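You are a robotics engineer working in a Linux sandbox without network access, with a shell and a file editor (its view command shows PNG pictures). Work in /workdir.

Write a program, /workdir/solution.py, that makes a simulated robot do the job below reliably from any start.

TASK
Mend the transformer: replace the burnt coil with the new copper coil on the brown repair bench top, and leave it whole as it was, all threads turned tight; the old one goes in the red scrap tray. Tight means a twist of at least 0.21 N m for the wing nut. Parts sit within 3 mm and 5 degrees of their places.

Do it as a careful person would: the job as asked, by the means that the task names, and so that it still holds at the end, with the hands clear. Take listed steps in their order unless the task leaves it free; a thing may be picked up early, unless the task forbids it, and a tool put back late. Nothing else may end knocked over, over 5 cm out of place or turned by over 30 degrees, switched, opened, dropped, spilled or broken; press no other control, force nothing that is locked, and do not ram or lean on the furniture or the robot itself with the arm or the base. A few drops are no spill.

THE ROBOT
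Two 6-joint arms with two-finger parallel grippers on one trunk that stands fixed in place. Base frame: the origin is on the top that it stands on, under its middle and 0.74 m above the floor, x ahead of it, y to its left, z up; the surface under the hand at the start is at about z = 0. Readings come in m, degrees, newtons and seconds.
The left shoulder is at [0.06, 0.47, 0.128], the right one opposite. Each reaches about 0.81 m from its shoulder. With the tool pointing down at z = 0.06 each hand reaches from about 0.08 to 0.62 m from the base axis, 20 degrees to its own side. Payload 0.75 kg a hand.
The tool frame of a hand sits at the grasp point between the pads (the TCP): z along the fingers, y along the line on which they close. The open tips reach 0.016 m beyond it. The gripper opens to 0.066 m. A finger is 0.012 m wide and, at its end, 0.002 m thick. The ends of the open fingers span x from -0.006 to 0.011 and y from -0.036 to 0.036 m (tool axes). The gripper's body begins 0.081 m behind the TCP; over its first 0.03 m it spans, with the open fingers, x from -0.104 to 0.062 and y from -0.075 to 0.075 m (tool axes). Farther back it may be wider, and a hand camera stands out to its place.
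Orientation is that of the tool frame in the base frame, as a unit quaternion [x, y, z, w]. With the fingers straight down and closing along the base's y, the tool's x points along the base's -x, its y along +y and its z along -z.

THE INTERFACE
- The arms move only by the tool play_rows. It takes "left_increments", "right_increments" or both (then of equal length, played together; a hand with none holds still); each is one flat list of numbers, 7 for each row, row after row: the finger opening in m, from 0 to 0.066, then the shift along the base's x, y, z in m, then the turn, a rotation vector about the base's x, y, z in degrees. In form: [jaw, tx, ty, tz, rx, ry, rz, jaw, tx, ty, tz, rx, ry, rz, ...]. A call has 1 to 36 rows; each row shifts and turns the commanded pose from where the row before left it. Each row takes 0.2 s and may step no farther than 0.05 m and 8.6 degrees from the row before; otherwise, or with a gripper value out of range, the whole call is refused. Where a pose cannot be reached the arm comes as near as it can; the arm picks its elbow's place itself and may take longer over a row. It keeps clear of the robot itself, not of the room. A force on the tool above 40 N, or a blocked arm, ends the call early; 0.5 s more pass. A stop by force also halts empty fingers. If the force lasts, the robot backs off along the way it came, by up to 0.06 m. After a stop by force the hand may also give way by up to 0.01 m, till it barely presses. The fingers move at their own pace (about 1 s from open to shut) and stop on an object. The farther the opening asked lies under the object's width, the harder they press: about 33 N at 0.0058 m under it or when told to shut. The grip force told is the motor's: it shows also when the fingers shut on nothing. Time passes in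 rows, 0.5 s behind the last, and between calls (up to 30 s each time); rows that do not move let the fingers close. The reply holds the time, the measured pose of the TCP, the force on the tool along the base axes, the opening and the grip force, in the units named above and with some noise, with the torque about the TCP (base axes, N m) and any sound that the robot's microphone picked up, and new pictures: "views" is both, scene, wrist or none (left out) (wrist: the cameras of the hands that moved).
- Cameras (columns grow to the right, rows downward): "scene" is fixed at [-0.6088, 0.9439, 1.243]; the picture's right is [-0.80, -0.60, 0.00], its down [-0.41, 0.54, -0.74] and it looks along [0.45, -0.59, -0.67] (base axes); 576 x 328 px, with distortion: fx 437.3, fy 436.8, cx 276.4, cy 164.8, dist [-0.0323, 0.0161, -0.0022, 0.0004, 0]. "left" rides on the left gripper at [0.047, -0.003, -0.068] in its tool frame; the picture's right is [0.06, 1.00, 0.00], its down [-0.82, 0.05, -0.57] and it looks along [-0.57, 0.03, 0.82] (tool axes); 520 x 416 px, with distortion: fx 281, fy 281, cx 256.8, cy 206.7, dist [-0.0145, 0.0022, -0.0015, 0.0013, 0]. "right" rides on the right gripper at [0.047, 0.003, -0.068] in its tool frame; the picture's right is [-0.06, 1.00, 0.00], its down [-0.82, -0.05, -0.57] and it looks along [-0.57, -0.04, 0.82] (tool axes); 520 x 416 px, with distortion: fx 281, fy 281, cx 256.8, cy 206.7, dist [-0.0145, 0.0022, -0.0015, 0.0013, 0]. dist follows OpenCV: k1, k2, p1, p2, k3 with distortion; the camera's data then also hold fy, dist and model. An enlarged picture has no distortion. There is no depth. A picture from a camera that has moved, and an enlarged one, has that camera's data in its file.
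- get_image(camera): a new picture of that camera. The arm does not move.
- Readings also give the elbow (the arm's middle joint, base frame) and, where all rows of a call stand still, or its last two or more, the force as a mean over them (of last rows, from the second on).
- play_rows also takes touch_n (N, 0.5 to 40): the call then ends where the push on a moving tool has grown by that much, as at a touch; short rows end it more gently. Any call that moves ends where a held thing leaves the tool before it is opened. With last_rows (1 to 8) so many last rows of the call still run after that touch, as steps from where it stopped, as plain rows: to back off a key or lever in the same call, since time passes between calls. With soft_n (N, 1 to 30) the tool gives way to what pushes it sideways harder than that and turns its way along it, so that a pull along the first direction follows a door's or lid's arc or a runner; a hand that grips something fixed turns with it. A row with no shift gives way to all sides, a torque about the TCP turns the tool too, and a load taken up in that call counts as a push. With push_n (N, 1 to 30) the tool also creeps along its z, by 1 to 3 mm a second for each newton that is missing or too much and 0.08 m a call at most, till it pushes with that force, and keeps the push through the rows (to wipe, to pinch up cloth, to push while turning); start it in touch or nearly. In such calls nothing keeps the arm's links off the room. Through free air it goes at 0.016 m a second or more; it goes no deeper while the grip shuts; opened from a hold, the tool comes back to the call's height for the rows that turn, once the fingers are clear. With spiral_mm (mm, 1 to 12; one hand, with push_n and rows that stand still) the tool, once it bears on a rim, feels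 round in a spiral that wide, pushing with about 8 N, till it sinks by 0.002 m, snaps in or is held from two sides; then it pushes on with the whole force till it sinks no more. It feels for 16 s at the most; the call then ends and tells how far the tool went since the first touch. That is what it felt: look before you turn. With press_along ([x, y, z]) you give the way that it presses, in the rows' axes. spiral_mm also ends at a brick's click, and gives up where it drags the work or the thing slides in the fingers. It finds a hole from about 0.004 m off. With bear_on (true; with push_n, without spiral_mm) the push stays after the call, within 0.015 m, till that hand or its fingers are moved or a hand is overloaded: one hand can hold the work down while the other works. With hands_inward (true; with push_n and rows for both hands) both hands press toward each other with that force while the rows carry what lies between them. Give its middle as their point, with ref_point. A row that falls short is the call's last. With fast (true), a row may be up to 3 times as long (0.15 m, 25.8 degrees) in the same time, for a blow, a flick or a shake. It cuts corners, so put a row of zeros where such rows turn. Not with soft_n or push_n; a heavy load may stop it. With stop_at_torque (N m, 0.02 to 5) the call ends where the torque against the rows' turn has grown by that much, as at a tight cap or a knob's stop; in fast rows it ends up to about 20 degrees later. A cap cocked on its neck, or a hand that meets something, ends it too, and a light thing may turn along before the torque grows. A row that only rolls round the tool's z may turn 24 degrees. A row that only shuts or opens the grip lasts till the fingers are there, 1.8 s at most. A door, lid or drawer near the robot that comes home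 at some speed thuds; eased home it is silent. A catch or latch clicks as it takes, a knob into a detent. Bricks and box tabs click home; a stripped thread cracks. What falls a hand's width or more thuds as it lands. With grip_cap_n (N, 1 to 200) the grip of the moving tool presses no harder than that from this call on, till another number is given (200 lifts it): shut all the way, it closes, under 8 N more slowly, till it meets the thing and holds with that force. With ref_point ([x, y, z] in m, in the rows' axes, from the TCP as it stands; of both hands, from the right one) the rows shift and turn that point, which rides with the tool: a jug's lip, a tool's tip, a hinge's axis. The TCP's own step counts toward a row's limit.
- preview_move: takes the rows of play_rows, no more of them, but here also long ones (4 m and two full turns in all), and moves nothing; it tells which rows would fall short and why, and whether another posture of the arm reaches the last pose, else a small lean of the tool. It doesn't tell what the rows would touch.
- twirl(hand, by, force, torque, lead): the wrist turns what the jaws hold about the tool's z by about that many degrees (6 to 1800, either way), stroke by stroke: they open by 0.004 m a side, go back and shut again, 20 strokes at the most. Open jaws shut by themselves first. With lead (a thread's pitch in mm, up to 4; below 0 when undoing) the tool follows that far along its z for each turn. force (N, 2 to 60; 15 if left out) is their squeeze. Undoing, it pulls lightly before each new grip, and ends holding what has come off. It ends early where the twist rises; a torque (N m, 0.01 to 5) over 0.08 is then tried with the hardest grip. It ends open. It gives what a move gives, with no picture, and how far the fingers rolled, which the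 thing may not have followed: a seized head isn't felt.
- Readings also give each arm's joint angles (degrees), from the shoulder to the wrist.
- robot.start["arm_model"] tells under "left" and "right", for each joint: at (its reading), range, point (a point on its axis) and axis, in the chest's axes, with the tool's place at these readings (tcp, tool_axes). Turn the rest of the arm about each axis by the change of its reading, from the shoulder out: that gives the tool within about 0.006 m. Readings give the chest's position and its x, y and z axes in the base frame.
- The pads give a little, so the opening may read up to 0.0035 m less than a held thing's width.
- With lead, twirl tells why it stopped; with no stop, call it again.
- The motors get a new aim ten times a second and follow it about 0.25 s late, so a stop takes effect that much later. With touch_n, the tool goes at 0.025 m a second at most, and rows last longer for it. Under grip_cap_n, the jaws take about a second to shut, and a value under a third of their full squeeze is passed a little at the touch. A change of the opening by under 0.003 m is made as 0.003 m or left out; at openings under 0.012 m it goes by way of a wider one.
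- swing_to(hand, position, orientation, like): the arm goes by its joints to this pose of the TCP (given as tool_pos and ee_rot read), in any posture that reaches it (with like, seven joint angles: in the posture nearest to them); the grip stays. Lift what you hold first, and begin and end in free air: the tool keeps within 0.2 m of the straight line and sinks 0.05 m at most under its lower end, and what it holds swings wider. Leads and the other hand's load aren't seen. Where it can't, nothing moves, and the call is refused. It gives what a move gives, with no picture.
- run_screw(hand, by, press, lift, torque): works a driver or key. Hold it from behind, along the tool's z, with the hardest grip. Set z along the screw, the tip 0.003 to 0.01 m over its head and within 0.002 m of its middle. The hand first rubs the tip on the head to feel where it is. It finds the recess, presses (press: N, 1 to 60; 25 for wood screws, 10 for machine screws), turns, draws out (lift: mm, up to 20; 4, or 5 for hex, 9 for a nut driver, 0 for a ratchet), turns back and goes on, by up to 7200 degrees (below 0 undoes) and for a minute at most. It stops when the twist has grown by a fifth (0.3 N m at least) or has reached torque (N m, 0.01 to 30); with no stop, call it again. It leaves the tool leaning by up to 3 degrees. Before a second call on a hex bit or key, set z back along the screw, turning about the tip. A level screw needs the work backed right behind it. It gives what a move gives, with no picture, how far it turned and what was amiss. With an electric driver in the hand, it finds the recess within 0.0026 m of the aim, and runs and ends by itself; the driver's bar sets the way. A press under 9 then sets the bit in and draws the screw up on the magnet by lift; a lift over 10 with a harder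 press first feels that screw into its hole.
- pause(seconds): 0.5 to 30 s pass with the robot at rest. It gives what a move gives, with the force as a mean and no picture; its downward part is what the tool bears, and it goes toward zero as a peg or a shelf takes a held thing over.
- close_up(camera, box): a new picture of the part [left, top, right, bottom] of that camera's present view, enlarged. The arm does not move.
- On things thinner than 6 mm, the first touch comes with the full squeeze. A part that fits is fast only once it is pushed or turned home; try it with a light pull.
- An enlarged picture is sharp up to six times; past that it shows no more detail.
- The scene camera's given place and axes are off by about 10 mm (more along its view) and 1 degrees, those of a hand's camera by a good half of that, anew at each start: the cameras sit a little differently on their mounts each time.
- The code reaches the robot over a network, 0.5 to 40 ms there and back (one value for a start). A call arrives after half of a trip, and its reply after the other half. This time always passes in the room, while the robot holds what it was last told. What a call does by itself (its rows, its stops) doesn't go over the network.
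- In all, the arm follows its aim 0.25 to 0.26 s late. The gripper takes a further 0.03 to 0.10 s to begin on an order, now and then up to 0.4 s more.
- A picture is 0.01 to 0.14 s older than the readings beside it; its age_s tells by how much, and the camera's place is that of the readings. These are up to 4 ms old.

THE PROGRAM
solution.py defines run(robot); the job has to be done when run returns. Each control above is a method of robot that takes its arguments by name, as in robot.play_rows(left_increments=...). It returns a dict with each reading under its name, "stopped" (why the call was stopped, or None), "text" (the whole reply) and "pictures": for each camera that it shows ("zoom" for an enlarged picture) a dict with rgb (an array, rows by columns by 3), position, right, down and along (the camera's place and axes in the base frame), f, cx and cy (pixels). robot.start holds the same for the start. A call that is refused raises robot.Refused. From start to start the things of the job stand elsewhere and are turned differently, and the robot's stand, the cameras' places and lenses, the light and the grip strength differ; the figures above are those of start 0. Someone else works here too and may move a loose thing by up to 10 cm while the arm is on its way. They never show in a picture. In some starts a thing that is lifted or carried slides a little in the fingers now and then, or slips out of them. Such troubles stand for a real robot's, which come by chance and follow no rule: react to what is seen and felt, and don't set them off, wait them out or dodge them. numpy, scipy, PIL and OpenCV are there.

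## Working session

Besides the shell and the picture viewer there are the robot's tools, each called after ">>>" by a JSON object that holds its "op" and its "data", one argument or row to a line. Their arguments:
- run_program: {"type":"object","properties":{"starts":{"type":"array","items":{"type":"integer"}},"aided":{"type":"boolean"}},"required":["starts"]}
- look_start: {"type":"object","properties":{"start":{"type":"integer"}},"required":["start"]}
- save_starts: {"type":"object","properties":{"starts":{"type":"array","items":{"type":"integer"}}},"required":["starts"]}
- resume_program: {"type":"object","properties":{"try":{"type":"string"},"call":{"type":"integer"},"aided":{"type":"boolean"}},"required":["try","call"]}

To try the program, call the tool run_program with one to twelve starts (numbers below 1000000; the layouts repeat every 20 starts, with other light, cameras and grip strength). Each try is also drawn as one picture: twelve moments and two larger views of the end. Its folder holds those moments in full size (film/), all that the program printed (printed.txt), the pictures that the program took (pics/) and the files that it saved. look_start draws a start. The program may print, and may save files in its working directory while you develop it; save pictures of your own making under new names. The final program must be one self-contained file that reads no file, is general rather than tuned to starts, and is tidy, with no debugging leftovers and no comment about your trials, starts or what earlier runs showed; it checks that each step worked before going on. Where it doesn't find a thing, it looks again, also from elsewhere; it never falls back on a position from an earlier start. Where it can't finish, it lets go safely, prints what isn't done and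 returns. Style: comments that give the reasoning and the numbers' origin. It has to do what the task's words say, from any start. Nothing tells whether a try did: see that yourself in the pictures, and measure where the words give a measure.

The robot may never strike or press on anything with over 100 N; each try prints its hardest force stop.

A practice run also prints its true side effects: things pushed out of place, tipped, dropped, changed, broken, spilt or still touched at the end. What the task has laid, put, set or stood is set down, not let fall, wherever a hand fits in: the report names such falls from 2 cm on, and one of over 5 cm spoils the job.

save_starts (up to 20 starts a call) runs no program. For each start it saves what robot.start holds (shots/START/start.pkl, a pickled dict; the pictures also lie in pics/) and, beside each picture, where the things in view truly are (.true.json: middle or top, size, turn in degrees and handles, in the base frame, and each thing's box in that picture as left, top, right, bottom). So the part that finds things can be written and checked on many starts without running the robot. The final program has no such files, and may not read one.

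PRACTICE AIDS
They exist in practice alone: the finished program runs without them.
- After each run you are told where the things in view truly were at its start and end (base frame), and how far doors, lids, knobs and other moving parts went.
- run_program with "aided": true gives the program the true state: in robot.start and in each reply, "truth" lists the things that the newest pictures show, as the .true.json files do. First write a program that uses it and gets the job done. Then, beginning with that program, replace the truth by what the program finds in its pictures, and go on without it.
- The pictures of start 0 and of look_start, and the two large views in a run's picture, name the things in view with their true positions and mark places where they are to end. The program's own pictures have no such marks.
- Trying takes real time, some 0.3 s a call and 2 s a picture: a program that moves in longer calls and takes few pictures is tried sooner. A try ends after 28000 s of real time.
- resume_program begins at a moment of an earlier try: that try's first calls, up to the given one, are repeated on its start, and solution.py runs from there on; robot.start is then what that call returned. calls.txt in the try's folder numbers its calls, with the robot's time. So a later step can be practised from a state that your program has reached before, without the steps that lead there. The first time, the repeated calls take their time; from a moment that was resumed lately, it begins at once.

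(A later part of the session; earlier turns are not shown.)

```bash
cd /workdir; sed -n 480,1061p dev/p5_job.py
```

```text
                if part.shape is not NUT:
                    T = self.spot(part, views, lambda view: hunt(part.shape, view, most=3))
            if T is None:
                places = sorted(self.strangers(views), key=lambda p: np.linalg.norm(p - near[:3, 3]))[:3]
                note(self, 'strangers', [p.round(3).tolist() for p in places])  #dev
                T = next((T for T, _ in (self.search(part, pose(p, near)) for p in places) if T is not None), None)
        if T is None:
            raise Failed('the %s is nowhere to be seen' % part.name)
        part.T = T if T[:3, 0] @ near[:3, 0] > 0 else T @ HALF_TURN
        if part.seat is not None:
            # It may have fallen on its guide.
            off = inv(self.core() @ part.seat) @ part.T
            if np.hypot(*off[:2, 3]) < 4 * MM and off[2, 2] > np.cos(10 * DEG):
                part.fitted, part.T = part.seat @ off, None
        note(self, 'LOCATED', part.name, part.fitted is not None, mmdeg(gap(np.eye(4), self.where(part))), 'was', mmdeg(gap(np.eye(4), near)))  #dev

    def see_core(self, hand, views, without=None):
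        fit = hand.learn_pose(views, without)
        note(self, '   core %.2f n%d' % (fit.match, fit.count), mmdeg(fit.x))  #dev
        if not fit.good and fit.count >= 40:
            keep(self, 'badcore', views, [(self.assembly(), self.core())])  #dev
            raise Lost()

    def see(self, hand, part):
        """Look at a part where it is thought to be and correct its pose."""
        views = hand.inspect(part, self.where(part))
        if part.fitted is None:
            # What stands upright is as level as the bench; what lies, or is seen at a slant, is less sure to be.
            slant = 1.2 * DEG + 0.1 * min(np.arccos(np.clip(part.T[2, 2], -1, 1)) + tilt_of(hand.T), 50 * DEG)
            spread = np.r_[7 * MM, 7 * MM, 4 * MM, slant, slant, 6 * DEG]
        else:
            self.see_core(hand, views, without=part)
            spread = np.r_[1 * MM, 1 * MM, 1.5 * MM, 0.5 * DEG, 0.5 * DEG, 1 * DEG]
            for view in views:
                view.cover = Shape().add(view.cover).add(self.assembly(without=part), self.core(), edges=False)
        tries = [(0, 1), (0, 0.3)]
        if part.shape is NUT:
            # A nut need not have followed the fingers.
            views, spread[5] = views[1:], 10 * DEG
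            tries += [(turn, 1) for turn in (25, -25, 50, -50, 75, -75)]
        fits = []
        for turn, share in tries:
            fits.append(part.fit(views, self.where(part) @ at(0, turn=turn * DEG), share * spread))
            if fits[-1].match > 0.55:
                break
        fit = max(fits, key=lambda f: f.match)
        note(self, '   see %s %.2f n%d (%d)' % (part.name, fit.match, fit.count, len(fits)), mmdeg(fit.x), *([] if part.fitted is None else ['off seat', mmdeg(gap(part.seat, inv(self.core()) @ fit.T))]))  #dev
        keep(self, 'see', views, [(part.shape, fit.T)] + ([] if part.fitted is None else [(self.assembly(part), self.core())]))  #dev
        if fit.match < part.least:
            raise Missing(part)
        if part is self.new and part.fitted is None and self.upset(views, fit.T, 0.15):
            part.T = fit.T @ END_FOR_END
            raise Crooked(hand)
        if part.fitted is None:
            part.T = fit.T
        elif part.shape is NUT:
            part.fitted = pose([*part.seat[:2, 3], self.gauge(views, fit.T)], rz(yaw_of(inv(self.core()) @ fit.T)))
        else:
            part.fitted = inv(self.core()) @ fit.T

    def gauge(self, views, T):
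        """The height of a nut seen at T, from how far the stud's end stands out of it: that is good to 0.1 mm."""
        height = (inv(self.core()) @ T)[2, 3]
        for view in views:
            view.cover = Shape().add(NUT, T)
        spread = spread_along(T, np.r_[0.05 * MM, 0.05 * MM, 1.2 * MM, [0.01 * DEG] * 3])
        end = Fit(STUD_END, views, T @ pose(UP * (STUD_TOP * MM - height)), spread).search()
        note(self, '   gauge %.2f n%d %.2f' % (end.match, end.count, 15.13 - (inv(T) @ end.T)[2, 3] / MM))  #dev
        # The stud's end stands 15.13 mm above the underside of a nut that is home.
        return (NUT_Z + 15.13) * MM - (inv(T) @ end.T)[2, 3] if end.match > 0.4 else height

    def see_load(self, hand, core=False):
        """Look how the part sits in the hand and, if asked, where the transformer is under it. Returns the view."""
        hand.check_grip()
        part = hand.held
        views = hand.inspect(part, hand.tool() @ part.in_hand)
        fit = hand.learn_load(views)
        note(self, '   load %.2f n%d' % (fit.match, fit.count), mmdeg(fit.x), 'in hand', mmdeg(gap(part.grip(), (HALF_TURN if part.in_hand[1, 1] < 0 else np.eye(4)) @ inv(part.in_hand))))  #dev
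        keep(self, 'load', views, [(self.assembly(), self.core())], hand)  #dev
        if core:
            if not fit.good:
                raise Crooked(hand)
            self.see_core(hand, views)
        return views[0]


# ---------------------------------------------------------------- handling

class Fitter(Scout):
    """Takes parts up, lays them down and fits them."""

    def holder(self, part):
        return next((hand for hand in self.hands if hand.held is part), None)

    def over(self, part, T, margin):
        """The tool's pose T raised, in the plane of its pads, till the fingers are this far over the part."""
        up = UP - T[2, 1] * T[:3, 1]
        top = apply(self.where(part), part.corners)[:, 2].max()
        return shifted(T, up * (top + margin - apply(T, [PAD, 0, TIPS])[2]) / up[2])

    def take(self, hand, part, grip):
        """Come down on the part, with two looks on the way in case it has been moved, and lift it."""
        hand.jaw = part.opening
        self.fly(hand, self.over(part, self.where(part) @ grip, 0.037), SAFE + 0.03)
        self.see(hand, part)
        stopped = hand.place(self.over(part, self.where(part) @ grip, 0.012),
                             tol=1.5 * MM, tol_z=3 * MM, tilt=1.5 * DEG, yaw=1.5 * DEG)
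        self.see(hand, part)
        goal = self.where(part) @ grip
        # No fingertip may be sent below what the part lies on.
        floor = part.shape.bottom(self.where(part)) + 1.5 * MM
        goal = shifted(goal, UP * max(floor - apply(goal, hand_points(part.opening))[:, 2].min(), 0))
        stopped = stopped or hand.place(goal, tol=0.9 * MM, tol_z=1.3 * MM)
        arrived = stopped in (None, SHORT) and apart(goal, hand.tool()) < 4 * MM
        if arrived and part.shape is NUT and tilt_of(self.where(part)) > 45 * DEG:
            # One wing of a lying nut is flat on the bench, so the fingertips have to be there too.
            self.press(hand, 4 * MM, 3)
            hand.relax()
        # The full squeeze comes at 5.8 mm under the width; the pads then read up to 3.5 mm less than that width.
        width = np.ptp(part.shape.points @ grip[:3, 1])
        if arrived:
            hand.grip(width - 9 * MM)
        note(self, 'gripped', part.name, stopped, hand.width, hand.squeeze, mmdeg(gap(goal, hand.tool())))  #dev
        if not arrived or not width - 5 * MM < hand.width < width + 2 * MM:
            part.missed.append(goal)
            self.let_go(hand, part)
            raise Missing(part)
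        self.lift(hand, part)

    def free(self, part, goal):
        """Push a part with the fingertips out of a place on the bench that is too tight for a grip."""
        plan = part.shape.bottom(self.where(part)) < 0.015 and self.choose(part, self.pushes(part, goal))
        if not plan:
            raise Failed('no hand can get at the %s' % part.name)
        hand, tool, stroke = plan
        hand.jaw = PUSHING
        self.fly(hand, self.over(part, part.T @ tool, 0.025), SAFE + 0.03)
        self.see(hand, part)
        # If the part stays where it is, another way is tried next time.
        part.missed.append(part.T @ tool)
        if not hand.place(shifted(part.T @ tool, UP * 0.015), tol=2 * MM, tol_z=3 * MM, tilt=2 * DEG, yaw=2 * DEG):
            # From one side the part's height is seen badly, so the bench is felt for.
            self.press(hand, 5 * MM)
            hand.relax()
            hand.dip(-5 * MM)
            start = hand.tool()
            hand.move(shifted(start, stroke), step=0.005)
            note(self, 'pushed', mmdeg(gap(start, hand.tool())), hand.force)  #dev
            part.T = shifted(part.T, hand.tool()[:3, 3] - start[:3, 3])
            hand.move(shifted(hand.tool(), -stroke / np.linalg.norm(stroke) * 8 * MM), step=0.005)
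        hand.move(self.over(part, hand.tool(), 0.015), step=0.008)

    def fetch(self, part, goal=None):
        """Take up a part that is to go to the goal. Returns the hand that holds it."""
        hand = self.holder(part)
        if hand is None:
            plan = self.choose(part, self.grips(part, self.where(part), goal))
            if plan is None:
                self.free(part, goal)
                raise Missing(part)
            hand, grip, makeshift = plan
            self.take(hand, part, grip)
            part.missed, part.detours = [], (part.detours + 1) * makeshift
            if makeshift:
                raise Crooked(hand)
        return hand

    def lift(self, hand, part):
        """Raise the part in the jaws slowly and straight up, until it is clear of its guide."""
        T = self.where(part)
        rise = 0.03 if part.fitted is None else max(part.entry - T[2, 3], 0) + 0.012
        part.in_hand = inv(hand.tool()) @ T
        part.fitted, part.T, part.moved = None, None, True
        hand.hold(part)
        hand.check_grip()
        start = hand.tool()  #dev
        hand.move(shifted(hand.tool(), UP * rise), step=0.006)
        note(self, 'lifted', mmdeg(gap(start, hand.tool())), 'F', hand.force)  #dev
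        self.see_load(hand)

    def carry(self, hand, T):
        """Bring the held part to T, its foot higher than the studs on the way."""
        goal = T @ inv(hand.held.in_hand)
        self.fly(hand, goal, SAFE + goal[2, 3] - T[2, 3])

    def press(self, hand, step=8 * MM, most=6):
        """Lower the hand until it, or what it holds, rests."""
        for _ in range(most):
            height = hand.tool()[2, 3]  #dev
            went = hand.dip(step, rows=3)
            note(self, '   dip from %.1f went %.1f' % (height / MM, went / MM), hand.force)  #dev
            if went < 0.3 * step:
                break
        if hand.held:
            hand.check_grip()

    def let_go(self, hand, part):
        hand.hold(None)
        hand.relax()
        hand.grip(part.opening)
        hand.move(self.over(part, hand.tool(), 0.015), step=0.008)

    def set_down(self, hand, spot):
        """Lower the held part on the spot till it rests, let go, and look where it is."""
        part = hand.held
        self.carry(hand, shifted(spot @ part.landing(inv(part.in_hand))[0], UP * 0.04))
        self.see_load(hand)
        touch, rest = part.landing(inv(part.in_hand))
        hand.place(shifted(spot @ touch, UP * 0.008) @ inv(part.in_hand),
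                   tol=4 * MM, tol_z=3 * MM, tilt=1.5 * DEG, yaw=3 * DEG)
        self.press(hand)
        part.T = hand.tool() @ part.in_hand @ inv(touch) @ rest
        self.let_go(hand, part)
        self.see(hand, part)

    def park(self, hand):
        """Lay the held part on a place that is seen to be free just before."""
        part = hand.held
        for _ in range(4):
            grip = inv(part.in_hand)
            landing = part.landing(grip)[0] @ grip
            spots = [spot for _, spot in self.parking(hand, part, grip)]
            spot = next((spot for spot in spots if hand.can_work_at(spot @ landing)), spots[0])
            note(self, 'parking', part.name, '#%d' % [s is spot for s in spots].index(True), mmdeg(gap(np.eye(4), spot)))  #dev
            # The load would hide the place from straight above it.
            tool = spot @ landing
            above = down(tool[:3, 3] + UP * SAFE, heading_of(tool))
            beside = sorted((above @ pose([x, y, 0]) for x in (0, 0.04) for y in (-0.09, 0.09)),
                            key=lambda T: self.effort(hand, part, T))
            self.fly(hand, next(filter(hand.can_work_at, beside), above), above[2, 3])
            P = apply(spot, part.footprint(0.015))
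            other, bare = self.see_load(hand).cluttered(P)
            note(self, '   free?', other.sum(), bare.sum(), len(P))  #dev
            # A few odd points may be glints or the edges of shadows.
            if other.sum() <= 0.15 * bare.sum():
                break
            self.bench.block(P[other], 0.07)
        self.set_down(hand, spot)

    def fit_on(self, hand):
        """Set the held part on its seat; it stays in the jaws."""
        part = hand.held
        seat = self.core() @ part.seat
        if part.shape is NUT:
            # The wrist is wound up, ready for the first stroke.
            seat = inv(self.core()) @ self.facing(hand, seat, inv(part.in_hand), np.pi / 2)
        else:
            seat = inv(self.core()) @ self.best_way(hand, part, seat, inv(part.in_hand))[1]
        # The part may be off by half of its play of 1 mm, at its ends too.
        yaw = 0.5 * MM / (part.size[0] / 2)
        bounds = [0.5 * MM, 0.5 * MM, 2.5 * MM, 1.5 * DEG, 1.5 * DEG, 1.4 * yaw]

        def over(z, aside=(0, 0), turn=0.0):
            return self.core() @ pose([seat[0, 3] + aside[0], seat[1, 3] + aside[1], z], seat) @ at(0, turn=turn)

        def bring(T, tol, yaw=yaw):
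            hand.place(T @ inv(part.in_hand), tol=tol, yaw=yaw, point=part.in_hand[:3, 3])

        # A long part hides the transformer under it, so the hand takes its bearings with the part held crosswise.
        high = max(part.entry, STUD_TOP * MM * part.long) + 0.01
        self.carry(hand, over(high, turn=45 * DEG * part.long))
        self.see_load(hand, core=True)
        if part.long:
            bring(over(high, turn=-45 * DEG), 2 * MM, yaw=5 * DEG)
            self.see_load(hand, core=True)
            bring(over(high), 1 * MM)
        # Line it up just over its guide and try; if it will not go in, try all round. The channel's end is
        # seen at so low an angle that its place along its length is the least sure, so it gets longer steps.
        steps = np.array([2 if part is self.channel else 1, 1]) * MM
        for aside in steps * [(0, 0), (1, 0), (-1, 0), (0, 0), (2, 0), (-2, 0), (0, 1), (0, -1)]:
            for _ in range(3):
                bring(over(part.entry + 3.5 * MM, aside), 0.35 * MM)
                self.see_load(hand, core=part is not self.channel)
                error = gap(hand.tool() @ part.in_hand, over(part.entry + 3.5 * MM, aside))
                note(self, 'align', mmdeg(error))  #dev
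                if np.all(np.abs(error) < bounds):
                    break
            if self.enters(hand):
                break
        else:
            raise Crooked(hand)
        if part.shape is NUT:
            # It is pressed lightly on the start of the thread.
            height = (inv(self.core()) @ hand.tool() @ part.in_hand)[2, 3]
            hand.dip(max(height - (THREAD_TOP - 1.5) * MM, 0.5 * MM), rows=2)
            part.fitted = inv(self.core()) @ over(THREAD_TOP * MM)
        else:
            hand.move(over(seat[2, 3] + 2 * MM) @ inv(part.in_hand), step=0.005)
            note(self, 'down', mmdeg(gap(over(seat[2, 3]), hand.tool() @ part.in_hand)), hand.force)  #dev
            self.press(hand)
            part.fitted = seat
        note(self, 'rests', mmdeg(gap(over(seat[2, 3]), hand.tool() @ part.in_hand)))  #dev

    def enters(self, hand):
        """Lower the held part softly from just over its guide. Tells whether it went on; if not, it is raised again."""
        part = hand.held
        before = part.in_hand
        hand.dip(11 * MM, rows=4)
        if part.long:
            self.see_load(hand)
        # Caught at one end, a long part swivels between the pads while its middle goes on down.
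        now = inv(self.core()) @ hand.tool() @ part.in_hand
        caught = min(abs(gap(before, part.in_hand)[4]), abs(now[2, 0])) * part.size[0] / 2
        note(self, 'entered', (part.entry - now[2, 3] - caught) / MM, caught / MM, hand.force)  #dev
        if part.entry - now[2, 3] - caught > 3 * MM:
            return True
        hand.dip(-6 * MM)
        if part.long and abs(part.in_hand[2, 0]) > np.sin(12 * DEG):
            raise Crooked(hand)
        return False

    @staticmethod
    def seated(part):
        """Whether the part is within the task's 3 mm of its seat, at its ends too: 2.1 mm each way come to that."""
        if part.fitted is None:
            return False
        off = inv(part.seat) @ part.fitted
        along, across, up = np.abs(off[:3, 3]) + np.abs([0, off[1, 0], off[2, 0]]) * part.size[0] / 2
        return along < 2.1 * MM and across < 2.1 * MM and up < 3 * MM


# ---------------------------------------------------------------- the wing nuts
#
# The fingers spin a free nut by its wing tips, half a turn a stroke. The true tool axis is off the
# wrist's, and the arm drifts as it rolls, so the hand centres itself by sight before each stroke.

class Turner(Fitter):
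    """Turns the wing nuts. A way of 1 undoes, one of -1 tightens."""

    # Openings that give the full squeeze on the wing tips (33 mm) and on the hub (13 mm).
    ON_WINGS, ON_HUB = 0.025, 0.004

    @staticmethod
    def rise(nut):
        """How far the nut is above its seat."""
        return nut.fitted[2, 3] - nut.seat[2, 3]

    @staticmethod
    def turned(nut, turn):
        nut.fitted = pose(UP * PITCH * turn / (2 * np.pi)) @ nut.fitted @ pose(R=rz(turn))

    def meet(self, hand, nut, twist, hub=False):
        """Look at the nut and stand ready, at its wing tips or across its hub, with about this twist of the wrist."""
        self.see(hand, nut)
        # At the hub, the fingertips stay 3 mm above the nut's underside.
        grip = down(UP * (TIPS + 3 * MM), np.pi / 2) if hub else nut.grip()
        goal = self.facing(hand, self.where(nut), grip, twist) @ grip
        turn = hand.polar(goal)[2] - hand.twist()
        if abs(turn) > 1 * DEG:
            hand.rows(hand.roll_rows(turn, nut.opening))
        tol, tol_z = (0.8 * MM, 1.0 * MM) if hub else (1.0 * MM, 1.5 * MM)
        hand.place(goal, tol=tol, tol_z=tol_z, tilt=1.5 * DEG, yaw=2.5 * DEG)
        note(self, '   met %.1f' % (turn / DEG), mmdeg(gap(goal, hand.tool())))  #dev

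    def go_to_nut(self, nut, twist):
        """Bring the nearer hand to the wing tips of a nut on its stud. Returns that hand."""
        hand = self.nearest(self.where(nut))
        self.use(hand)
        hand.jaw = nut.opening
        if np.linalg.norm(gap(hand.tool(), self.where(nut))[:2]) > 0.01:
            goal = self.facing(hand, self.where(nut), nut.grip(), twist) @ nut.grip()
            self.fly(hand, shifted(goal, UP * 0.028), SAFE + 0.02)
        self.meet(hand, nut, twist)
        return hand

    def stroke(self, hand, nut, way, most=np.inf):
        """Grip the wing tips and turn, following the thread, till the wrist is a quarter turn past its middle."""
        start = hand.twist()
        turn = np.clip(way * np.pi / 2 - start, -most, most)
        rows = hand.roll_rows(turn, self.ON_WINGS)
        lead = np.r_[0, 0, 0, PITCH * turn / (2 * np.pi) / len(rows), 0, 0, 0]
        stopped = hand.rows([np.r_[self.ON_WINGS, np.zeros(6)]] + [row + lead for row in rows])
        self.turned(nut, hand.twist() - start)
        note(self, 'stroke %.0f' % (turn / DEG), stopped, 'w', hand.width, 'F', hand.force, 'T', hand.torque[2])  #dev
        return stopped

    def regrip(self, hand, nut, way):
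        """Open, roll back and stand ready at the wing tips again."""
        back = -way * np.pi / 2
        hand.rows([np.r_[nut.opening, np.zeros(6)]] + hand.roll_rows(back - hand.twist(), nut.opening))
        self.meet(hand, nut, back)

    def wrench(self, nut, way, most, torque=np.inf):
        """Pinch the hub, so that the fingers' flanks drive the wings, and turn. Tells whether the torque was reached.

        This bears far more twist than the grip on the wing tips, which holds by friction alone.
        """
        hand = self.go_to_nut(nut, -way * 70 * DEG)
        self.meet(hand, nut, -way * 70 * DEG, hub=True)
        hand.grip(self.ON_HUB)
        start, felt = hand.twist(), [0.0, 0.0]
        end = way * min(way * start + most, 150 * DEG)
        for _ in range(88):
            if way * (end - hand.twist()) < 5 * DEG or np.mean(felt[-2:]) >= torque:
                break
            # The steps shrink as the torque nears, so that it is not passed by much and the thread stays whole.
            step = (15 if way > 0 else np.clip((torque - felt[-1]) * 25, 1.5, 6)) * DEG
            at_rest = [np.r_[self.ON_HUB, np.zeros(6)]] * 2
            stopped = hand.rows(hand.roll_rows(way * step, self.ON_HUB, 8 * DEG) + at_rest)
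            # The torque is told twice, by its noisy reading and by how far the last joint lags.
            lag = abs(hand.ik(hand.command, hand.q)[5] - hand.q[5])
            felt.append((abs(hand.torque[2]) + lag * hand.STIFFNESS[5]) / 2)
            if stopped:
                break
        note(self, 'wrench %.0f' % ((hand.twist() - start) / DEG), np.array(felt[2:]), hand.width)  #dev
        # The fingers turn by some 20 degrees before they meet the wings.
        self.turned(nut, hand.twist() - start - way * 20 * DEG)
        hand.relax()
        hand.grip(nut.opening)
        return np.mean(felt[-2:]) >= torque

    def unscrew(self, nut):
        """Break the nut loose, spin it until it comes up with a light pull, and lift it off."""
        if not nut.moved and self.rise(nut) < 0.3 * MM:
            self.wrench(nut, 1, 130 * DEG)
        hand = self.go_to_nut(nut, -np.pi / 2)
        # The thread holds for 6 mm, that is 12 strokes; the pulls begin three strokes early.
        for _ in range(30):
            stopped = self.stroke(hand, nut, 1)
            if not stopped and self.rise(nut) > 4.5 * MM:
                before = hand.command
                rose = -hand.dip(-7 * MM)
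                note(self, '   tug', rose / MM, hand.force)  #dev
                if rose > 3.5 * MM:
                    nut.fitted = pose(UP * rose) @ nut.fitted
                    self.lift(hand, nut)
                    return
                hand.aim([before])
            self.regrip(hand, nut, 1)
        raise Failed('the %s does not come off' % nut.name)

    def screw_on(self, nut):
        """Set the nut on its stud, unless it is there, and spin it down until it is seen to be nearly home."""
        if nut.fitted is None:
            hand = self.fetch(nut, self.core() @ nut.seat)
            self.fit_on(hand)
            hand.hold(None)
        else:
            hand = self.go_to_nut(nut, np.pi / 2)
        for _ in range(30):
            left = (self.rise(nut) - 0.1 * MM) / PITCH * 2 * np.pi
            if left < 15 * DEG:
                return
            self.stroke(hand, nut, -1, left)
            self.regrip(hand, nut, -1)
        raise Failed('the %s does not go down' % nut.name)

    def tighten(self, nut, torque):
        """Turn the nut to this torque. That counts only where it is home, and not jammed on the way."""
        for _ in range(5):
            if nut.fitted is None or self.rise(nut) > 0.8 * MM:
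                self.screw_on(nut)
            if self.wrench(nut, -1, 2 * np.pi, torque) and self.rise(nut) < 0.8 * MM:
                return
        raise Failed('the %s does not get tight' % nut.name)


# ---------------------------------------------------------------- the job

class Job(Turner):
    """The steps. Each looks at how things stand first, so that it can be begun again after a mishap."""

    # The torque that is felt includes up to 0.15 N m of the wrist's friction. So 0.47 leaves half as
    # much again as the task's 0.21, and 0.42 is enough to check a nut without driving it much further.
    TIGHT, STILL_TIGHT = 0.47, 0.42

    def steps(self):
        """The job, step by step: what is to be done, the method that does it and its arguments."""
        yield 'find the transformer', self.begin
        yield 'find the burnt coil, the new one and the scrap tray', self.survey
        for part in (*self.nuts, self.channel, self.bar):
            yield 'take off the ' + part.name, self.lay_aside, part
        yield 'put the burnt coil in the scrap tray', self.scrap, self.burnt
        for part in (self.new, self.bar, self.channel):
            yield 'fit the ' + part.name, self.install, part
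        for nut in self.nuts:
            yield 'screw on the ' + nut.name, self.screw_on, nut
        for nut in reversed(self.nuts):
            yield 'tighten the ' + nut.name, self.tighten, nut, self.TIGHT
        # Drawing down one end of the channel can ease the other.
        yield 'check the ' + self.nuts[1].name, self.tighten, self.nuts[1], self.STILL_TIGHT
        yield 'take the hands clear', self.finish

    def begin(self):
        # Nothing is known yet of what stands beside the fingers, so they go straight up before anything else.
        for hand in self.hands:
            hand.sync()
            hand.go(shifted(hand.T, [0, 0, 0.03]), shifted(hand.T, [-0.02, 0, 0.04]), step=0.015)
        self.find_core()

    def lay_aside(self, part):
        if part.fitted is not None and part.shape is NUT:
            self.unscrew(part)
        elif not self.holder(part) and self.above_core(self.where(part)[:3, 3], 0.02):
            self.fetch(part)
        if self.holder(part):
            self.park(self.holder(part))

    def scrapped(self, coil):
        """Whether the coil is in the tray: a coil there has its middle 2 cm or more from the walls."""
        if coil.T is None:
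            return False
        middle = apply(inv(self.tray.T) @ coil.T, coil.centre)
        return bool(np.all(np.abs(middle[:2]) < self.tray.size[:2] / 2 - 0.02))

    def scrap(self, coil):
        if self.scrapped(coil):
            return
        hand = self.fetch(coil, shifted(self.tray.T, UP * 0.03))

        def in_tray():
            T = pose([*self.tray.T[:2, 3], 4 * MM], rz(hand.polar(self.tray.T)[0]))
            return self.facing(hand, T, inv(coil.in_hand), 0.0)

        # The tray is loose too, so it is looked at before and after, from where all of its rim shows.
        self.carry(hand, shifted(in_tray(), UP * 0.17))
        self.see(hand, self.tray)
        self.set_down(hand, in_tray())
        self.fly(hand, shifted(hand.tool(), UP * 0.1), 0.0)
        self.see(hand, self.tray)
        if not self.scrapped(coil):
            raise Crooked(hand)

    def install(self, part):
        if self.seated(part):
            return
        hand = self.fetch(part, self.core() @ part.seat)
        self.fit_on(hand)
        self.let_go(hand, part)
        self.see(hand, part)
        if not self.seated(part):
            raise Crooked(hand)

    def finish(self):
        for hand in self.hands:
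            self.rest(hand)

    def persist(self, step, *arguments):
        """Do a step; after a mishap, find what has got away, or lay down what is held badly, and begin it again."""
        mishap = None
        for _ in range(12):
            try:
                if isinstance(mishap, Lost):
                    self.find_core()
                elif isinstance(mishap, Missing):
                    self.locate(mishap.args[0], self.where(mishap.args[0]))
                elif isinstance(mishap, Crooked) and mishap.args[0].held:
                    self.park(mishap.args[0])
                return step(*arguments)
            except MISHAPS as error:
                mishap = error
                note(self, 'MISHAP', type(error).__name__, step.__name__, [getattr(a, 'name', '') for a in error.args])  #dev
        raise Failed('too many mishaps')

    def give_up(self):
        """Lay down what is held, on a free place if that can be done, and take the hands clear."""
        troubles = *TROUBLES, self.robot.Refused
        for hand in self.hands:
            with suppress(*troubles):
                if hand.held:
                    self.park(hand)
            with suppress(*troubles):
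                if hand.held:
                    self.press(hand, most=30)
            with suppress(*troubles):
                hand.hold(None)
                hand.relax()
                hand.grip(min(hand.width + 12 * MM, OPEN))
                self.rest(hand)


def run(robot):
    job = Job(robot)
    steps = job.steps()
    for what, *step in steps:
        try:
            job.persist(*step)
        except (*TROUBLES, robot.Refused) as trouble:
            job.give_up()
            print('Stopped: %s.' % trouble, 'Not done:', '; '.join([what] + [later[0] for later in steps]))
            return
    print('The transformer is mended and the burnt coil is in the scrap tray.')
```

```bash
cd /workdir; cat dev/p1_motion.py | sed -n 1,351p; cat dev/exp_fail.py; cat dev/devhead.py
```

```text
"""Mend the transformer: swap its burnt coil for the new one.

The transformer is taken apart from the top (two wing nuts, clamp channel, laminated bar, burnt
coil), the burnt coil goes in the scrap tray, and the rest is built up again with the new coil.

The parts have about 1 mm of play on their guides, while the arms' readings are off by millimetres
and degrees. So each hand steers by its own camera: models of the parts' edges are laid on the
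pictures, and a Kalman filter keeps track of the errors of the arms and of the transformer's pose.
Each step is checked by sight or by feel. What has slipped or been moved is looked for, and the
step is done again from there.

Poses are 4 x 4 matrices in the base frame, in metres and radians, unless noted otherwise.
"""
from contextlib import suppress
from functools import cached_property, lru_cache

import cv2
import numpy as np
from scipy import ndimage
from scipy.linalg import block_diag
from scipy.spatial import ConvexHull
from scipy.spatial.transform import Rotation as Rot

MM = 0.001
DEG = np.pi / 180
UP = np.array([0.0, 0.0, 1.0])
OPEN = 0.066                                    # the gripper's widest opening
ROW_UNITS = np.array([1, 1, 1, DEG, DEG, DEG])  # rows are given in metres and degrees
SHORT = 'out of reach'                          # a reply's words for a row that fell short


class Failed(Exception):
    """A step could not be made to work."""


class Crooked(Exception):
    """A hand has a part, or has left it, in a way that it cannot go on from."""


class Missing(Exception):
    """A part is not where it was, or has slipped out of the hand."""


class Lost(Exception):
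    """The transformer is not where it was."""


MISHAPS = Crooked, Missing, Lost
TROUBLES = Failed, np.linalg.LinAlgError, *MISHAPS


# ---------------------------------------------------------------- poses

def rot(v):
    return cv2.Rodrigues(np.asarray(v, float).reshape(3))[0]


def rz(a):
    return rot([0, 0, a])


def rotvec(R):
    return Rot.from_matrix(R[:3, :3]).as_rotvec()


def pose(p=(0, 0, 0), R=None):
    T = np.eye(4)
    T[:3, 3] = p
    if R is not None:
        T[:3, :3] = R[:3, :3]
    return T


def inv(T):
    return pose(-T[:3, :3].T @ T[:3, 3], T[:3, :3].T)


def apply(T, P):
    return np.asarray(P, float) @ T[:3, :3].T + T[:3, 3]


def yaw_of(T):
    return np.arctan2(T[1, 0], T[0, 0])


def heading_of(T):
    """Which way a tool's camera looks, told by the line on which the fingers close."""
    return np.arctan2(-T[0, 1], T[1, 1])


def tilt_of(T):
    """How far the z axis of a pose is from plumb, up or down."""
    return np.arccos(min(abs(T[2, 2]), 1))


def wrap(a, period=2 * np.pi):
    return (a + period / 2) % period - period / 2


def shifted(T, d):
    return pose(T[:3, 3] + d, T)


def level(T):
    """The pose T set upright on the bench."""
    return pose([*T[:2, 3], 0], rz(yaw_of(T)))


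def gap(A, B):
    """Shift and turn, along the base axes, that lead from pose A to pose B."""
    return np.r_[B[:3, 3] - A[:3, 3], rotvec(B[:3, :3] @ A[:3, :3].T)]


def moved(T, d):
    """The pose T after such a shift and turn."""
    return pose(T[:3, 3] + d[:3], rot(d[3:]) @ T[:3, :3])


def apart(A, B):
    return np.linalg.norm(A[:3, 3] - B[:3, 3])


def down(p, heading):
    """Tool pointing down at p; its camera looks along the given heading."""
    return pose(p, rz(heading) @ np.diag([-1.0, 1.0, -1.0]))


# ---------------------------------------------------------------- arms

class Arm:
    """Brings an arm's readings to given values, although its joints are soft and stick.

    A joint stays put while its command is within a band round it. So a joint that is to move is
    commanded to the edge of its band, and one that is to stay is commanded to the middle.
    """

    # The readings list seven joints, but the third one is locked.
    JOINTS = [0, 1, 3, 4, 5, 6]
    # Lower and upper edges of the bands: how far each joint lags when it is driven slowly either
    # way. Those of shoulder and elbow are lopsided by the arm's weight.
    EDGES = np.array([[-0.15, -0.4, -0.8, -0.2, -0.25, -0.22], [0.15, 0.15, 0.1, 0.2, 0.25, 0.22]]) * DEG
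    # A joint's torque divided by its lag, in N m per radian.
    STIFFNESS = np.array([80.0, 80.0, 80.0, 11.0, 11.0, 11.0])

    def __init__(self, cell, side):
        self.cell, self.side = cell, side
        start = cell.robot.start
        model = start['arm_model'][side]
        chest = np.array(start['chest position'])
        self.q_at = np.radians(model['at'])[self.JOINTS]
        self.points = np.array(model['point'])[self.JOINTS] + chest
        axes = np.array(model['axis'])[self.JOINTS]
        self.axes = axes / np.linalg.norm(axes, axis=1)[:, None]
        self.tool_at = pose(np.array(model['tcp']) + chest,
                            Rot.from_matrix(np.array(model['tool_axes']).T).as_matrix())
        self.shoulder = self.points[1]
        self.jaw, self.weight = OPEN, 0.0
        self.read(start)
        self.command, self.learned = self.T, np.zeros((2, 6))

    def chain(self, q):
        """Tool pose and Jacobian at the joint angles q."""
        T = np.eye(4)
        points, axes = np.empty((6, 3)), np.empty((6, 3))
        for j in range(6):
            points[j], axes[j] = apply(T, self.points[j]), T[:3, :3] @ self.axes[j]
            R = rot(self.axes[j] * (q[j] - self.q_at[j]))
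            T = T @ pose(self.points[j] - R @ self.points[j], R)
        T = T @ self.tool_at
        return T, np.vstack([np.cross(axes, T[:3, 3] - points).T, axes.T])

    def fk(self, q):
        return self.chain(q)[0]

    def ik(self, T, q):
        """The joint angles near q that put the tool at T."""
        q = q.copy()
        for _ in range(40):
            now, J = self.chain(q)
            e = gap(now, T)
            if np.abs(e).max() < 1e-6:
                break
            step = np.linalg.solve(J.T @ J + 1e-5 * np.eye(6), J.T @ e)
            q += step * min(1.0, 0.3 / np.abs(step).max())
        return q

    def read(self, reply):
        """Take in a reply. Angles are told to 0.1 degrees, up to 1 mm at the tool; the finer pose refines them."""
        s = self.side
        q = np.radians(reply[s + '_joint angles'])[self.JOINTS]
        told = pose(reply[s + '_tool_pos'], Rot.from_quat(reply[s + '_ee_rot']).as_matrix())
        T, J = self.chain(q)
        w = np.r_[[1 / (0.1 * MM)] * 3, [1 / (0.12 * DEG)] * 3]
        A = np.vstack([J * w[:, None], np.eye(6) / (0.1 * DEG)])
        self.q = q + np.linalg.lstsq(A, np.r_[gap(T, told) * w, np.zeros(6)], rcond=None)[0]
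        self.T = self.fk(self.q)
        self.force = np.array(reply.get(s + '_mean force', reply[s + '_wrist_force']))  #dev
        self.torque = np.array(reply[s + '_torque'])
        self.width = reply[s + '_grip_width']
        self.squeeze = reply[s + '_gripper_force']

    def rows(self, rows):
        """Play rows of (opening, shift, turn), keeping track of the commanded pose. Returns why they ended early."""
        flat, wanted, command = [], self.command, self.command
        for row in rows:
            # Steps count in tenths of a millimetre; what is rounded off one is made up in the next.
            wanted = moved(wanted, row[1:])
            step = (gap(command, wanted) / ROW_UNITS).round(4)
            command = moved(command, step * ROW_UNITS)
            flat += [float(row[0]), *step.tolist()]
        reply = self.cell.call('play_rows', **{self.side + '_increments': flat})
        self.jaw, self.command = rows[-1][0], command
        # A row that falls short ends the call too, though that does not count as a stop.
        stopped = reply['stopped'] or (SHORT if SHORT in reply['text'] else None)
        if stopped:
            note(self.cell, 'ENDED', stopped)  #dev
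            self.sync()
        return stopped

    def sync(self):
        """Rows only shift the commanded pose. A swing to where the arm is sets it outright."""
        T = self.led(self.q, 0)
        try:
            self.cell.call('swing_to', hand=self.side, position=T[:3, 3].tolist(),
                           orientation=Rot.from_matrix(T[:3, :3]).as_quat().tolist(),
                           like=np.insert(np.degrees(self.q), 2, 0).tolist())
        except self.cell.robot.Refused:
            T = self.T
        self.command = T

    def polar(self, T):
        """Azimuth and distance from the shoulder, and the wrist's twist away from that azimuth."""
        dx, dy = T[:2, 3] - self.shoulder[:2]
        azimuth = np.arctan2(dy, dx)
        return azimuth, np.hypot(dx, dy), wrap(heading_of(T) - azimuth)

    def around(self, azimuth, radius, z):
        """The point at this azimuth and distance from the shoulder."""
        return np.r_[self.shoulder[:2] + radius * np.array([np.cos(azimuth), np.sin(azimuth)]), z]

    def inward(self, T):
        """The level direction from T toward the shoulder."""
        return (self.shoulder - T[:3, 3]) * [1, 1, 0] / self.polar(T)[1]

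    def stretch(self, T):
        """Distance from the shoulder to the wrist."""
        return np.linalg.norm(apply(T @ inv(self.tool_at), self.points[4]) - self.shoulder)

    def led(self, q, way):
        """The pose to command so that the joints go to q (way: -1 or 1) or stay there (way: 0)."""
        T, J = self.chain(q)
        low, high = self.EDGES + self.learned
        # The shoulder's lag on the way up grows with the arm's leverage, by 3.9 degrees a metre.
        low[1] -= 3.9 * DEG * self.polar(T)[1]
        return self.fk(q + (low + high) / 2 + way * (high - low) / 2 + self.weight * J[2] / self.STIFFNESS)

    def aim(self, poses):
        """Command these poses in turn, within the limits for a row (0.05 m, 8.6 degrees) and a call (36 rows)."""
        rows = []
        for a, b in zip([self.command] + poses, poses):
            d = gap(a, b)
            n = 1 + int(max(np.linalg.norm(d[:3]) / 0.049, np.linalg.norm(d[3:]) / (8.5 * DEG)))
            rows += [np.r_[self.jaw, d / n]] * n
        for k in range(0, len(rows), 36):
            stopped = self.rows(rows[k:k + 36])
            if stopped:
                return stopped
        return None

    def roll_rows(self, angle, jaw, step=23 * DEG):
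        """Rows that turn the last joint alone, counter-clockwise from above; such a row may turn 24 degrees."""
        n = 1 + int(abs(angle) / step)
        return [np.r_[jaw, 0, 0, 0, -self.command[:3, 2] * angle / n]] * n

    def track(self, path):
        """Lead the joints through path, half a band ahead of them, and leave the command where they end."""
        poses, way, last = [], np.zeros(6), self.q
        for q in path:
            way = np.clip(way + (q - last) / (0.15 * DEG), -1, 1)
            poses.append(self.led(q, way))
            last = q
        # Two rows at rest let the arm, which follows 0.25 s late, catch up.
        return self.aim(poses + [poses[-1], poses[-1], self.led(last, 0)])

    def go(self, *stations, step=0.025):
        """Straight lines through the given readings, a step in each row of 0.2 s."""
        path, T = [self.q], self.T
        for station in stations:
            d = gap(T, station)
            n = int(max(1, np.ceil(np.linalg.norm(d[:3]) / step), np.ceil(np.linalg.norm(d[3:]) / (6 * DEG))))
            for k in range(1, n + 1):
                path.append(self.ik(moved(T, d * k / n), path[-1]))
            T = station
        return self.track(path[1:])

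    def dip(self, depth, rows=1):
        """Down (or up) by the shoulder alone, so that the other joints keep their aim. Returns how far it went.

        The force reading is lost in friction, but the joints are soft: where the tool meets
        something, it presses with a few newtons and the way it went falls short.
        """
        start = self.T[2, 3]
        turn = np.eye(6)[1] * -depth / self.chain(self.q)[1][2, 1]
        self.track([self.q + turn * (k + 1) / rows for k in range(rows)])
        return start - self.T[2, 3]

    def relax(self):
        """Stop pressing, so that the hand does not jump when it lets go."""
        return self.aim([self.led(self.q, 0)])

    def settle(self, T, tol, tol_z=1.5 * MM, tilt=1 * DEG, yaw=1 * DEG, point=(0, 0, 0)):
        """Nudge the joints until a point on the tool is, within these bounds, where the reading T has it."""
        w = 1 / np.r_[tol, tol, tol_z, tilt, tilt, yaw]
        goal = T @ pose(point)
        for _ in range(16):
            now, J = self.chain(self.q)
            e = gap(now @ pose(point), goal) * w
            if np.hypot(*e[:2]) < 1 and np.abs(e[2:]).max() < 1:
                break
            if apart(now, T) > 0.02:
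                note(self.cell, 'ASTRAY', mmdeg(gap(now, T)))  #dev
                self.sync()
                return SHORT
            J[:3] += np.cross(J[3:].T, now[:3, :3] @ point).T
            dq = self.nudge(J * w[:, None], e)
            way, before = np.sign(dq), self.q
            stopped = self.aim([self.led(before + dq, way)] * 3 + [self.led(before + dq, 0)])
            if stopped:
                return stopped
            # Friction changes with posture and load, so what a joint missed moves its band's edge;
            # one that stuck gets a little more. The bounds keep a blocked joint from winding up.
            got = self.q - before
            lesson = 0.4 * (dq - got) + 0.03 * DEG * way * (got * way < 0.25 * np.abs(dq))
            most = np.array([0.6, 1.5, 1.2, 0.6, 1.0, 0.6]) * DEG
            self.learned = np.clip(0.97 * self.learned + lesson * [way <= 0, way >= 0], -most, most)
        return None

    @staticmethod
    def nudge(A, e):
        """The joint steps that best undo the error e, with few joints: each one that moves adds its own error.

        That error is taken as 0.08 degrees, the readings' grain, and 15 % of the step.
        """
        options = []
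        for mask in range(1, 64):
            use = [j for j in range(6) if mask >> j & 1]
            dq = np.zeros(6)
            dq[use] = np.linalg.lstsq(A[:, use], e, rcond=None)[0]
            risk = (0.08 * DEG + 0.15 * np.abs(dq[use])) * np.linalg.norm(A[:, use], axis=0)
            options.append((np.sum((e - A @ dq) ** 2) + 0.3 * np.sum(risk ** 2), dq))
        return np.clip(min(options, key=lambda option: option[0])[1], -2 * DEG, 2 * DEG)

CASES={886:('056_start17/ck_08.pkl','channel',None),668:('056_start14/ck_05.pkl','burnt',[186.92,13.97,26.,-66.87,72.79,55.43]),799:('056_start6/ck_07.pkl','bar',[109.84,170.63,13.34,-79.17,55.66,-59.49]),536:('056_start8/ck_03.pkl','channel',[145.03,-109.75,136.35,1.5,0.49,-90.96]),515:('056_start11/ck_03.pkl','channel',[163.04,-34.31,99.45,0.93,0.39,-90.65])}
def run(robot):
    import traceback
    robot=Logged(robot)
    path,name,x=CASES[min(CASES,key=lambda t:abs(t-robot.start['clock']))]
    c=restore(robot,'/workdir/runs/'+path); robot.base=0
    try:
        for h in c.hands:
            h.read(robot.start); h.jaw=OPEN; h.sync()
        part=getattr(c,name)
        if x:
            part.moved=True
            c.locate(part,pose(np.array(x[:3])*MM,rot(np.array(x[3:])*DEG)))
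        first=c.step
        for k,step in enumerate(c.steps()):
            if k<first: continue
            c.persist(*step[1:]); c.step+=1
            if k==first+(first==4) : break
        print('done',c.step)
    except Exception as e:
        print('step',c.step,repr(e)); note(c,traceback.format_exc())
    finally:
        robot.save()


import sys,pickle,os,io,time,gzip; sys.path.insert(0,'/workdir/dev')
from logwrap import Logged
np.set_printoptions(precision=2,suppress=True,linewidth=200)
def draw(view,items,k=1):
    im=cv2.resize(view.rgb[:,:,::-1],None,fx=k,fy=k,interpolation=cv2.INTER_CUBIC)
    for i,(shape,T) in enumerate(items):
        P,D=view.outline(shape,T,most=300)
        for u in view.project(apply(T,P)): cv2.circle(im,tuple(np.round(((u+0.5)*k-0.5)*16).astype(int)),10,[(255,0,0),(0,255,0),(255,0,255),(0,255,255)][i%4],-1,cv2.LINE_AA,4)
    return im
def mmdeg(x): return np.r_[x[:3]/MM,x[3:]/DEG]
def snap(c,name,point,times=6):
    v=c.sv; half=v.size/times/2; m=np.clip(v.project(point),half,v.size-half)
    r=c.call('close_up',camera='scene',box=[float(x) for x in np.r_[m-half,m+half]]); cv2.imwrite(name+'.jpg',r['pictures']['zoom']['rgb'][:,:,::-1])
def truth(c,name):
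    r=c.call('get_image',camera='scene')
    return [(t['centre'],t['yaw'],t['tilt']) for t in r['truth'] if t['name']==name]
class _P(pickle.Pickler):
    def persistent_id(s,o):
        if isinstance(o,Logged): return 'robot'
        if isinstance(o,(Shape,type)) or type(o).__name__=='function':
            for k,v in globals().items():
                if v is o and not k.startswith('_') and (isinstance(o,Shape) or getattr(o,'__module__',None)==Cell.__module__): return k
class _U(pickle.Unpickler):
    def persistent_load(s,k): return s.robot if k=='robot' else globals()[k]
def checkpoint(c,name):
    c.ncalls=c.robot.base+len(c.robot.log)-1
    room,c.bench.room=c.bench.room,None
    with gzip.open('ck_%s.pkl'%name,'wb') as f: _P(f).dump(c)
    c.bench.room=room
    note(c,'== checkpoint',name,'call',c.ncalls)
def restore(robot,path):
    u=_U(gzip.open(path,'rb')); u.robot=robot; c=u.load(); robot.base=c.ncalls; return c
def note(c,*a):
    with open('notes.txt','a') as f: print('[%d %.0f]'%(c.robot.base+len(c.robot.log)-1,c.clock),*a,file=f)
def keep(c,name,views,items,hand=None):
    n=c.robot.base+len(c.robot.log)-1
    items=[(s if any(s is x for x in (COIL,NUT,CHANNEL,BAR,TRAY)) else (c.bar.fitted is None,[(p.shape,p.fitted) for p in c.parts if p.fitted is not None]),T) for s,T in items]
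    if hand is not None and hand.held is not None: items=items+[(hand.held.shape,hand.tool()@hand.held.in_hand)]
    with open('v%04d_%s.pkl'%(n,name),'wb') as f: _P(f).dump(([(cv2.imencode('.jpg',v.rgb,[cv2.IMWRITE_JPEG_QUALITY,93,cv2.IMWRITE_JPEG_SAMPLING_FACTOR,cv2.IMWRITE_JPEG_SAMPLING_FACTOR_444])[1],v.f,v.c,v.T,v.cover.solids[:4],v.brown) for v in views],items, hand and (hand.tool(),hand.width)))
```

```bash
cd /workdir; cut -c1-220 runs/064_start6/notes.txt | grep -v "dip from\|spot \| fly " | head -90
```

```text
[11 817] LOCATED laminated bar False [108.21 171.3   17.15 -78.04  56.18 -57.69] was [109.84 170.63  13.34 -79.17  55.66 -59.49]
[12 817] plan laminated bar #0 26.4 left True twist 6 tilt 2 lean 90
[16 839]    see laminated bar 0.85 n451 (1) [ 0.53 -0.14 -1.32 -1.61 -0.69 -0.05]
[19 842]    see laminated bar 0.85 n735 (1) [ 1.83 -2.27  0.06  2.24 -4.66  0.27]
[23 848] gripped laminated bar None 0.0158 25.8 [-1.57 -0.45 -0.33 -0.27  0.25  0.01]
[24 850] lifted [ 0.88 -2.94 32.16 -0.59 -0.12 -0.05] F [-0.8 -2.6 -5.4]
[26 850]    load 0.44 n568 [-4.47  2.8   7.58 -7.14 -3.61  0.53] in hand [ 4.06 -4.72 -8.12 30.92  7.67  1.17]
[26 850] MISHAP Crooked install ['']
[27 850] parking laminated bar #0 [ -44.38  167.43    0.     -0.     -0.   -107.94]
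[32 856]    load 0.60 n302 [ -4.71   1.99 -20.26  -3.45   0.81  -1.28] in hand [ 9.25  4.33 13.3   1.22 11.37  1.42]
[32 856]    free? 0 24 44
[36 861]    load 0.65 n319 [-5.04 -2.58 -3.92  0.56  1.31 -1.27] in hand [ 5.21  3.76 17.22  1.29 11.23  1.41]
[46 874]    see laminated bar 0.63 n595 (1) [-19.12   2.79   3.46  -3.24   3.97   1.6 ]
[47 874] plan laminated bar #0 1.9 left False twist 6 tilt 3 lean 0
[51 879]    see laminated bar 0.38 n463 (2) [ 1.11 -1.7   0.63 -0.2   0.02  0.02]
[51 879] MISHAP Missing install ['laminated bar']
[60 894] LOCATED laminated bar False [-47.53 173.97  11.74 -61.63  81.28 -81.57] was [ -62.09  179.27   -0.81   -2.04    3.15 -106.19]
[61 894] plan laminated bar #0 25.1 left True twist 2 tilt 1 lean 90
[65 904]    see laminated bar 0.86 n463 (1) [-0.73 -1.99 -2.22 -1.42 -0.3   0.5 ]
[69 908]    see laminated bar 0.85 n485 (1) [ 0.24 -0.14  0.94  0.63 -0.17 -0.01]
[72 913] gripped laminated bar None 0.0158 25.3 [-0.37 -0.44 -0.72 -0.18  0.23  0.04]
[73 915] lifted [-1.16 -2.26 32.59 -0.43  0.34 -0.  ] F [-2.6 -5.1 -6. ]
[75 915]    load 0.37 n486 [-1.26  6.4  13.29 22.39 -6.36 -2.39] in hand [  0.51 -20.27 -13.24  89.83  -0.22  -0.15]
[75 915] MISHAP Crooked install ['']
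[76 915] parking laminated bar #0 [ -44.38  167.43    0.     -0.     -0.   -109.05]
[81 920]    load 0.37 n548 [ 0.12  7.51 19.28 16.54 -5.17 -1.69] in hand [  0.51 -20.27 -13.24  89.83  -0.22  -0.15]
[81 920]    free? 0 25 44
[85 924]    load 0.40 n603 [-5.07  9.15  4.78  6.04 -2.5   3.77] in hand [ 6.95 -5.2  -6.01 32.1  -7.76 -1.48]
[108 955]    see laminated bar 0.83 n609 (1) [ -3.87  -5.76 -15.74   0.78   1.41   1.3 ]
[109 955] plan laminated bar #0 1.9 left False twist 0 tilt 0 lean 0
[113 961]    see laminated bar 0.85 n475 (1) [-0.36  0.67 -1.13 -0.37  0.18 -0.05]
[118 966]    see laminated bar 0.85 n479 (1) [ 0.04  0.07  0.01  0.02  0.04 -0.04]
[119 968] ENDED stopped in row 4 (left hand): the force on the tool passed its limit at 40 N (the readings are from after the stop); the commanded pose is now the measured one
[120 968] gripped laminated bar stopped in row 4 (left hand): the force on the tool passed its limit at 40 N (the readings are from after the stop); the commanded pose is now the measured one 0.0397 0.0 [ 1.84  7.2  -2.6
[123 972] MISHAP Missing install ['laminated bar']
[132 987] LOCATED laminated bar False [ -46.55  157.56   -7.72   -1.06   -2.82 -108.97] was [ -46.37  158.49   -2.39   -0.08   -0.62 -108.82]
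[133 987] plan laminated bar #0 11.9 left False twist -0 tilt 3 lean 0
[137 997]    see laminated bar 0.85 n490 (1) [0.06 0.65 5.16 1.75 0.51 0.17]
[142 1001]    see laminated bar 0.86 n477 (1) [-0.27  0.    0.53  0.32 -0.07  0.09]
[148 1010] gripped laminated bar None 0.0278 27.1 [-0.07  0.4  -0.6  -0.09  0.06  0.13]
[149 1013] lifted [-1.58 -3.25 31.99 -0.27  0.24  0.25] F [-0.3 -4.1 -2.2]
[151 1013]    load 0.86 n511 [-0.38 -1.14  0.36  0.76 -0.37 -0.2 ] in hand [-1.74  0.01 -0.96 -0.1  -0.94  0.2 ]
[155 1020]    load 0.83 n508 [-0.84  0.74  0.37 -0.21 -0.28 -0.34] in hand [-0.55  0.08 -1.32 -0.05 -0.59  0.34]
[155 1020]    core 0.76 n214 [-0.74 -0.01  0.74  0.46 -0.27  0.32]
[159 1027]    load 0.91 n509 [ 0.63  0.69 -0.1  -0.32  0.24 -0.35] in hand [ 0.47  0.05 -1.23 -0.05 -0.2   0.35]
[159 1027]    core 0.79 n204 [ 0.64 -0.41 -0.37  0.13  0.3  -0.24]
[177 1051]    load 0.90 n509 [-0.1  -0.76 -0.08  0.32 -0.04 -0.29] in hand [-0.36  0.11 -1.16 -0.04 -0.52  0.28]
[177 1051]    core 0.71 n207 [ 0.23  1.21  0.56 -0.22  0.19 -0.25]
[177 1051] align [ 0.36  1.56  0.74 -0.58 -0.03 -0.34]
[182 1056]    load 0.90 n509 [-0.09  0.01  0.    0.   -0.04 -0.28] in hand [-0.35  0.1  -1.16 -0.04 -0.52  0.28]
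[182 1056]    core 0.72 n243 [ 0.06 -0.12 -0.02 -0.02 -0.03 -0.04]
[182 1056] align [-0.19  0.13  0.15 -0.91  0.09 -0.22]
[185 1058]    load 0.90 n509 [-0.11 -0.06 -0.11  0.13 -0.01 -0.22] in hand [-0.44  0.11 -1.05 -0.02 -0.65  0.22]
[185 1058] entered 5.77162195914183 0.17740450916633677 [-1.7  3.9 -7.3]
[186 1060] down [-0.82 -0.67  2.09 -0.18  0.11  0.09] [-1.3  3.1 -7.6]
[188 1064] rests [-0.85 -0.91 -0.78  0.22  0.16  0.13]
[193 1068]    core 0.71 n648 [-0.03 -0.4   0.06  0.19 -0.02  0.01]
[193 1068]    see laminated bar 0.94 n475 (1) [-0.88 -0.39 -0.88  0.04 -0.22  0.56] off seat [ 0.39 -0.88 -0.88  0.22  0.04  0.56]
```

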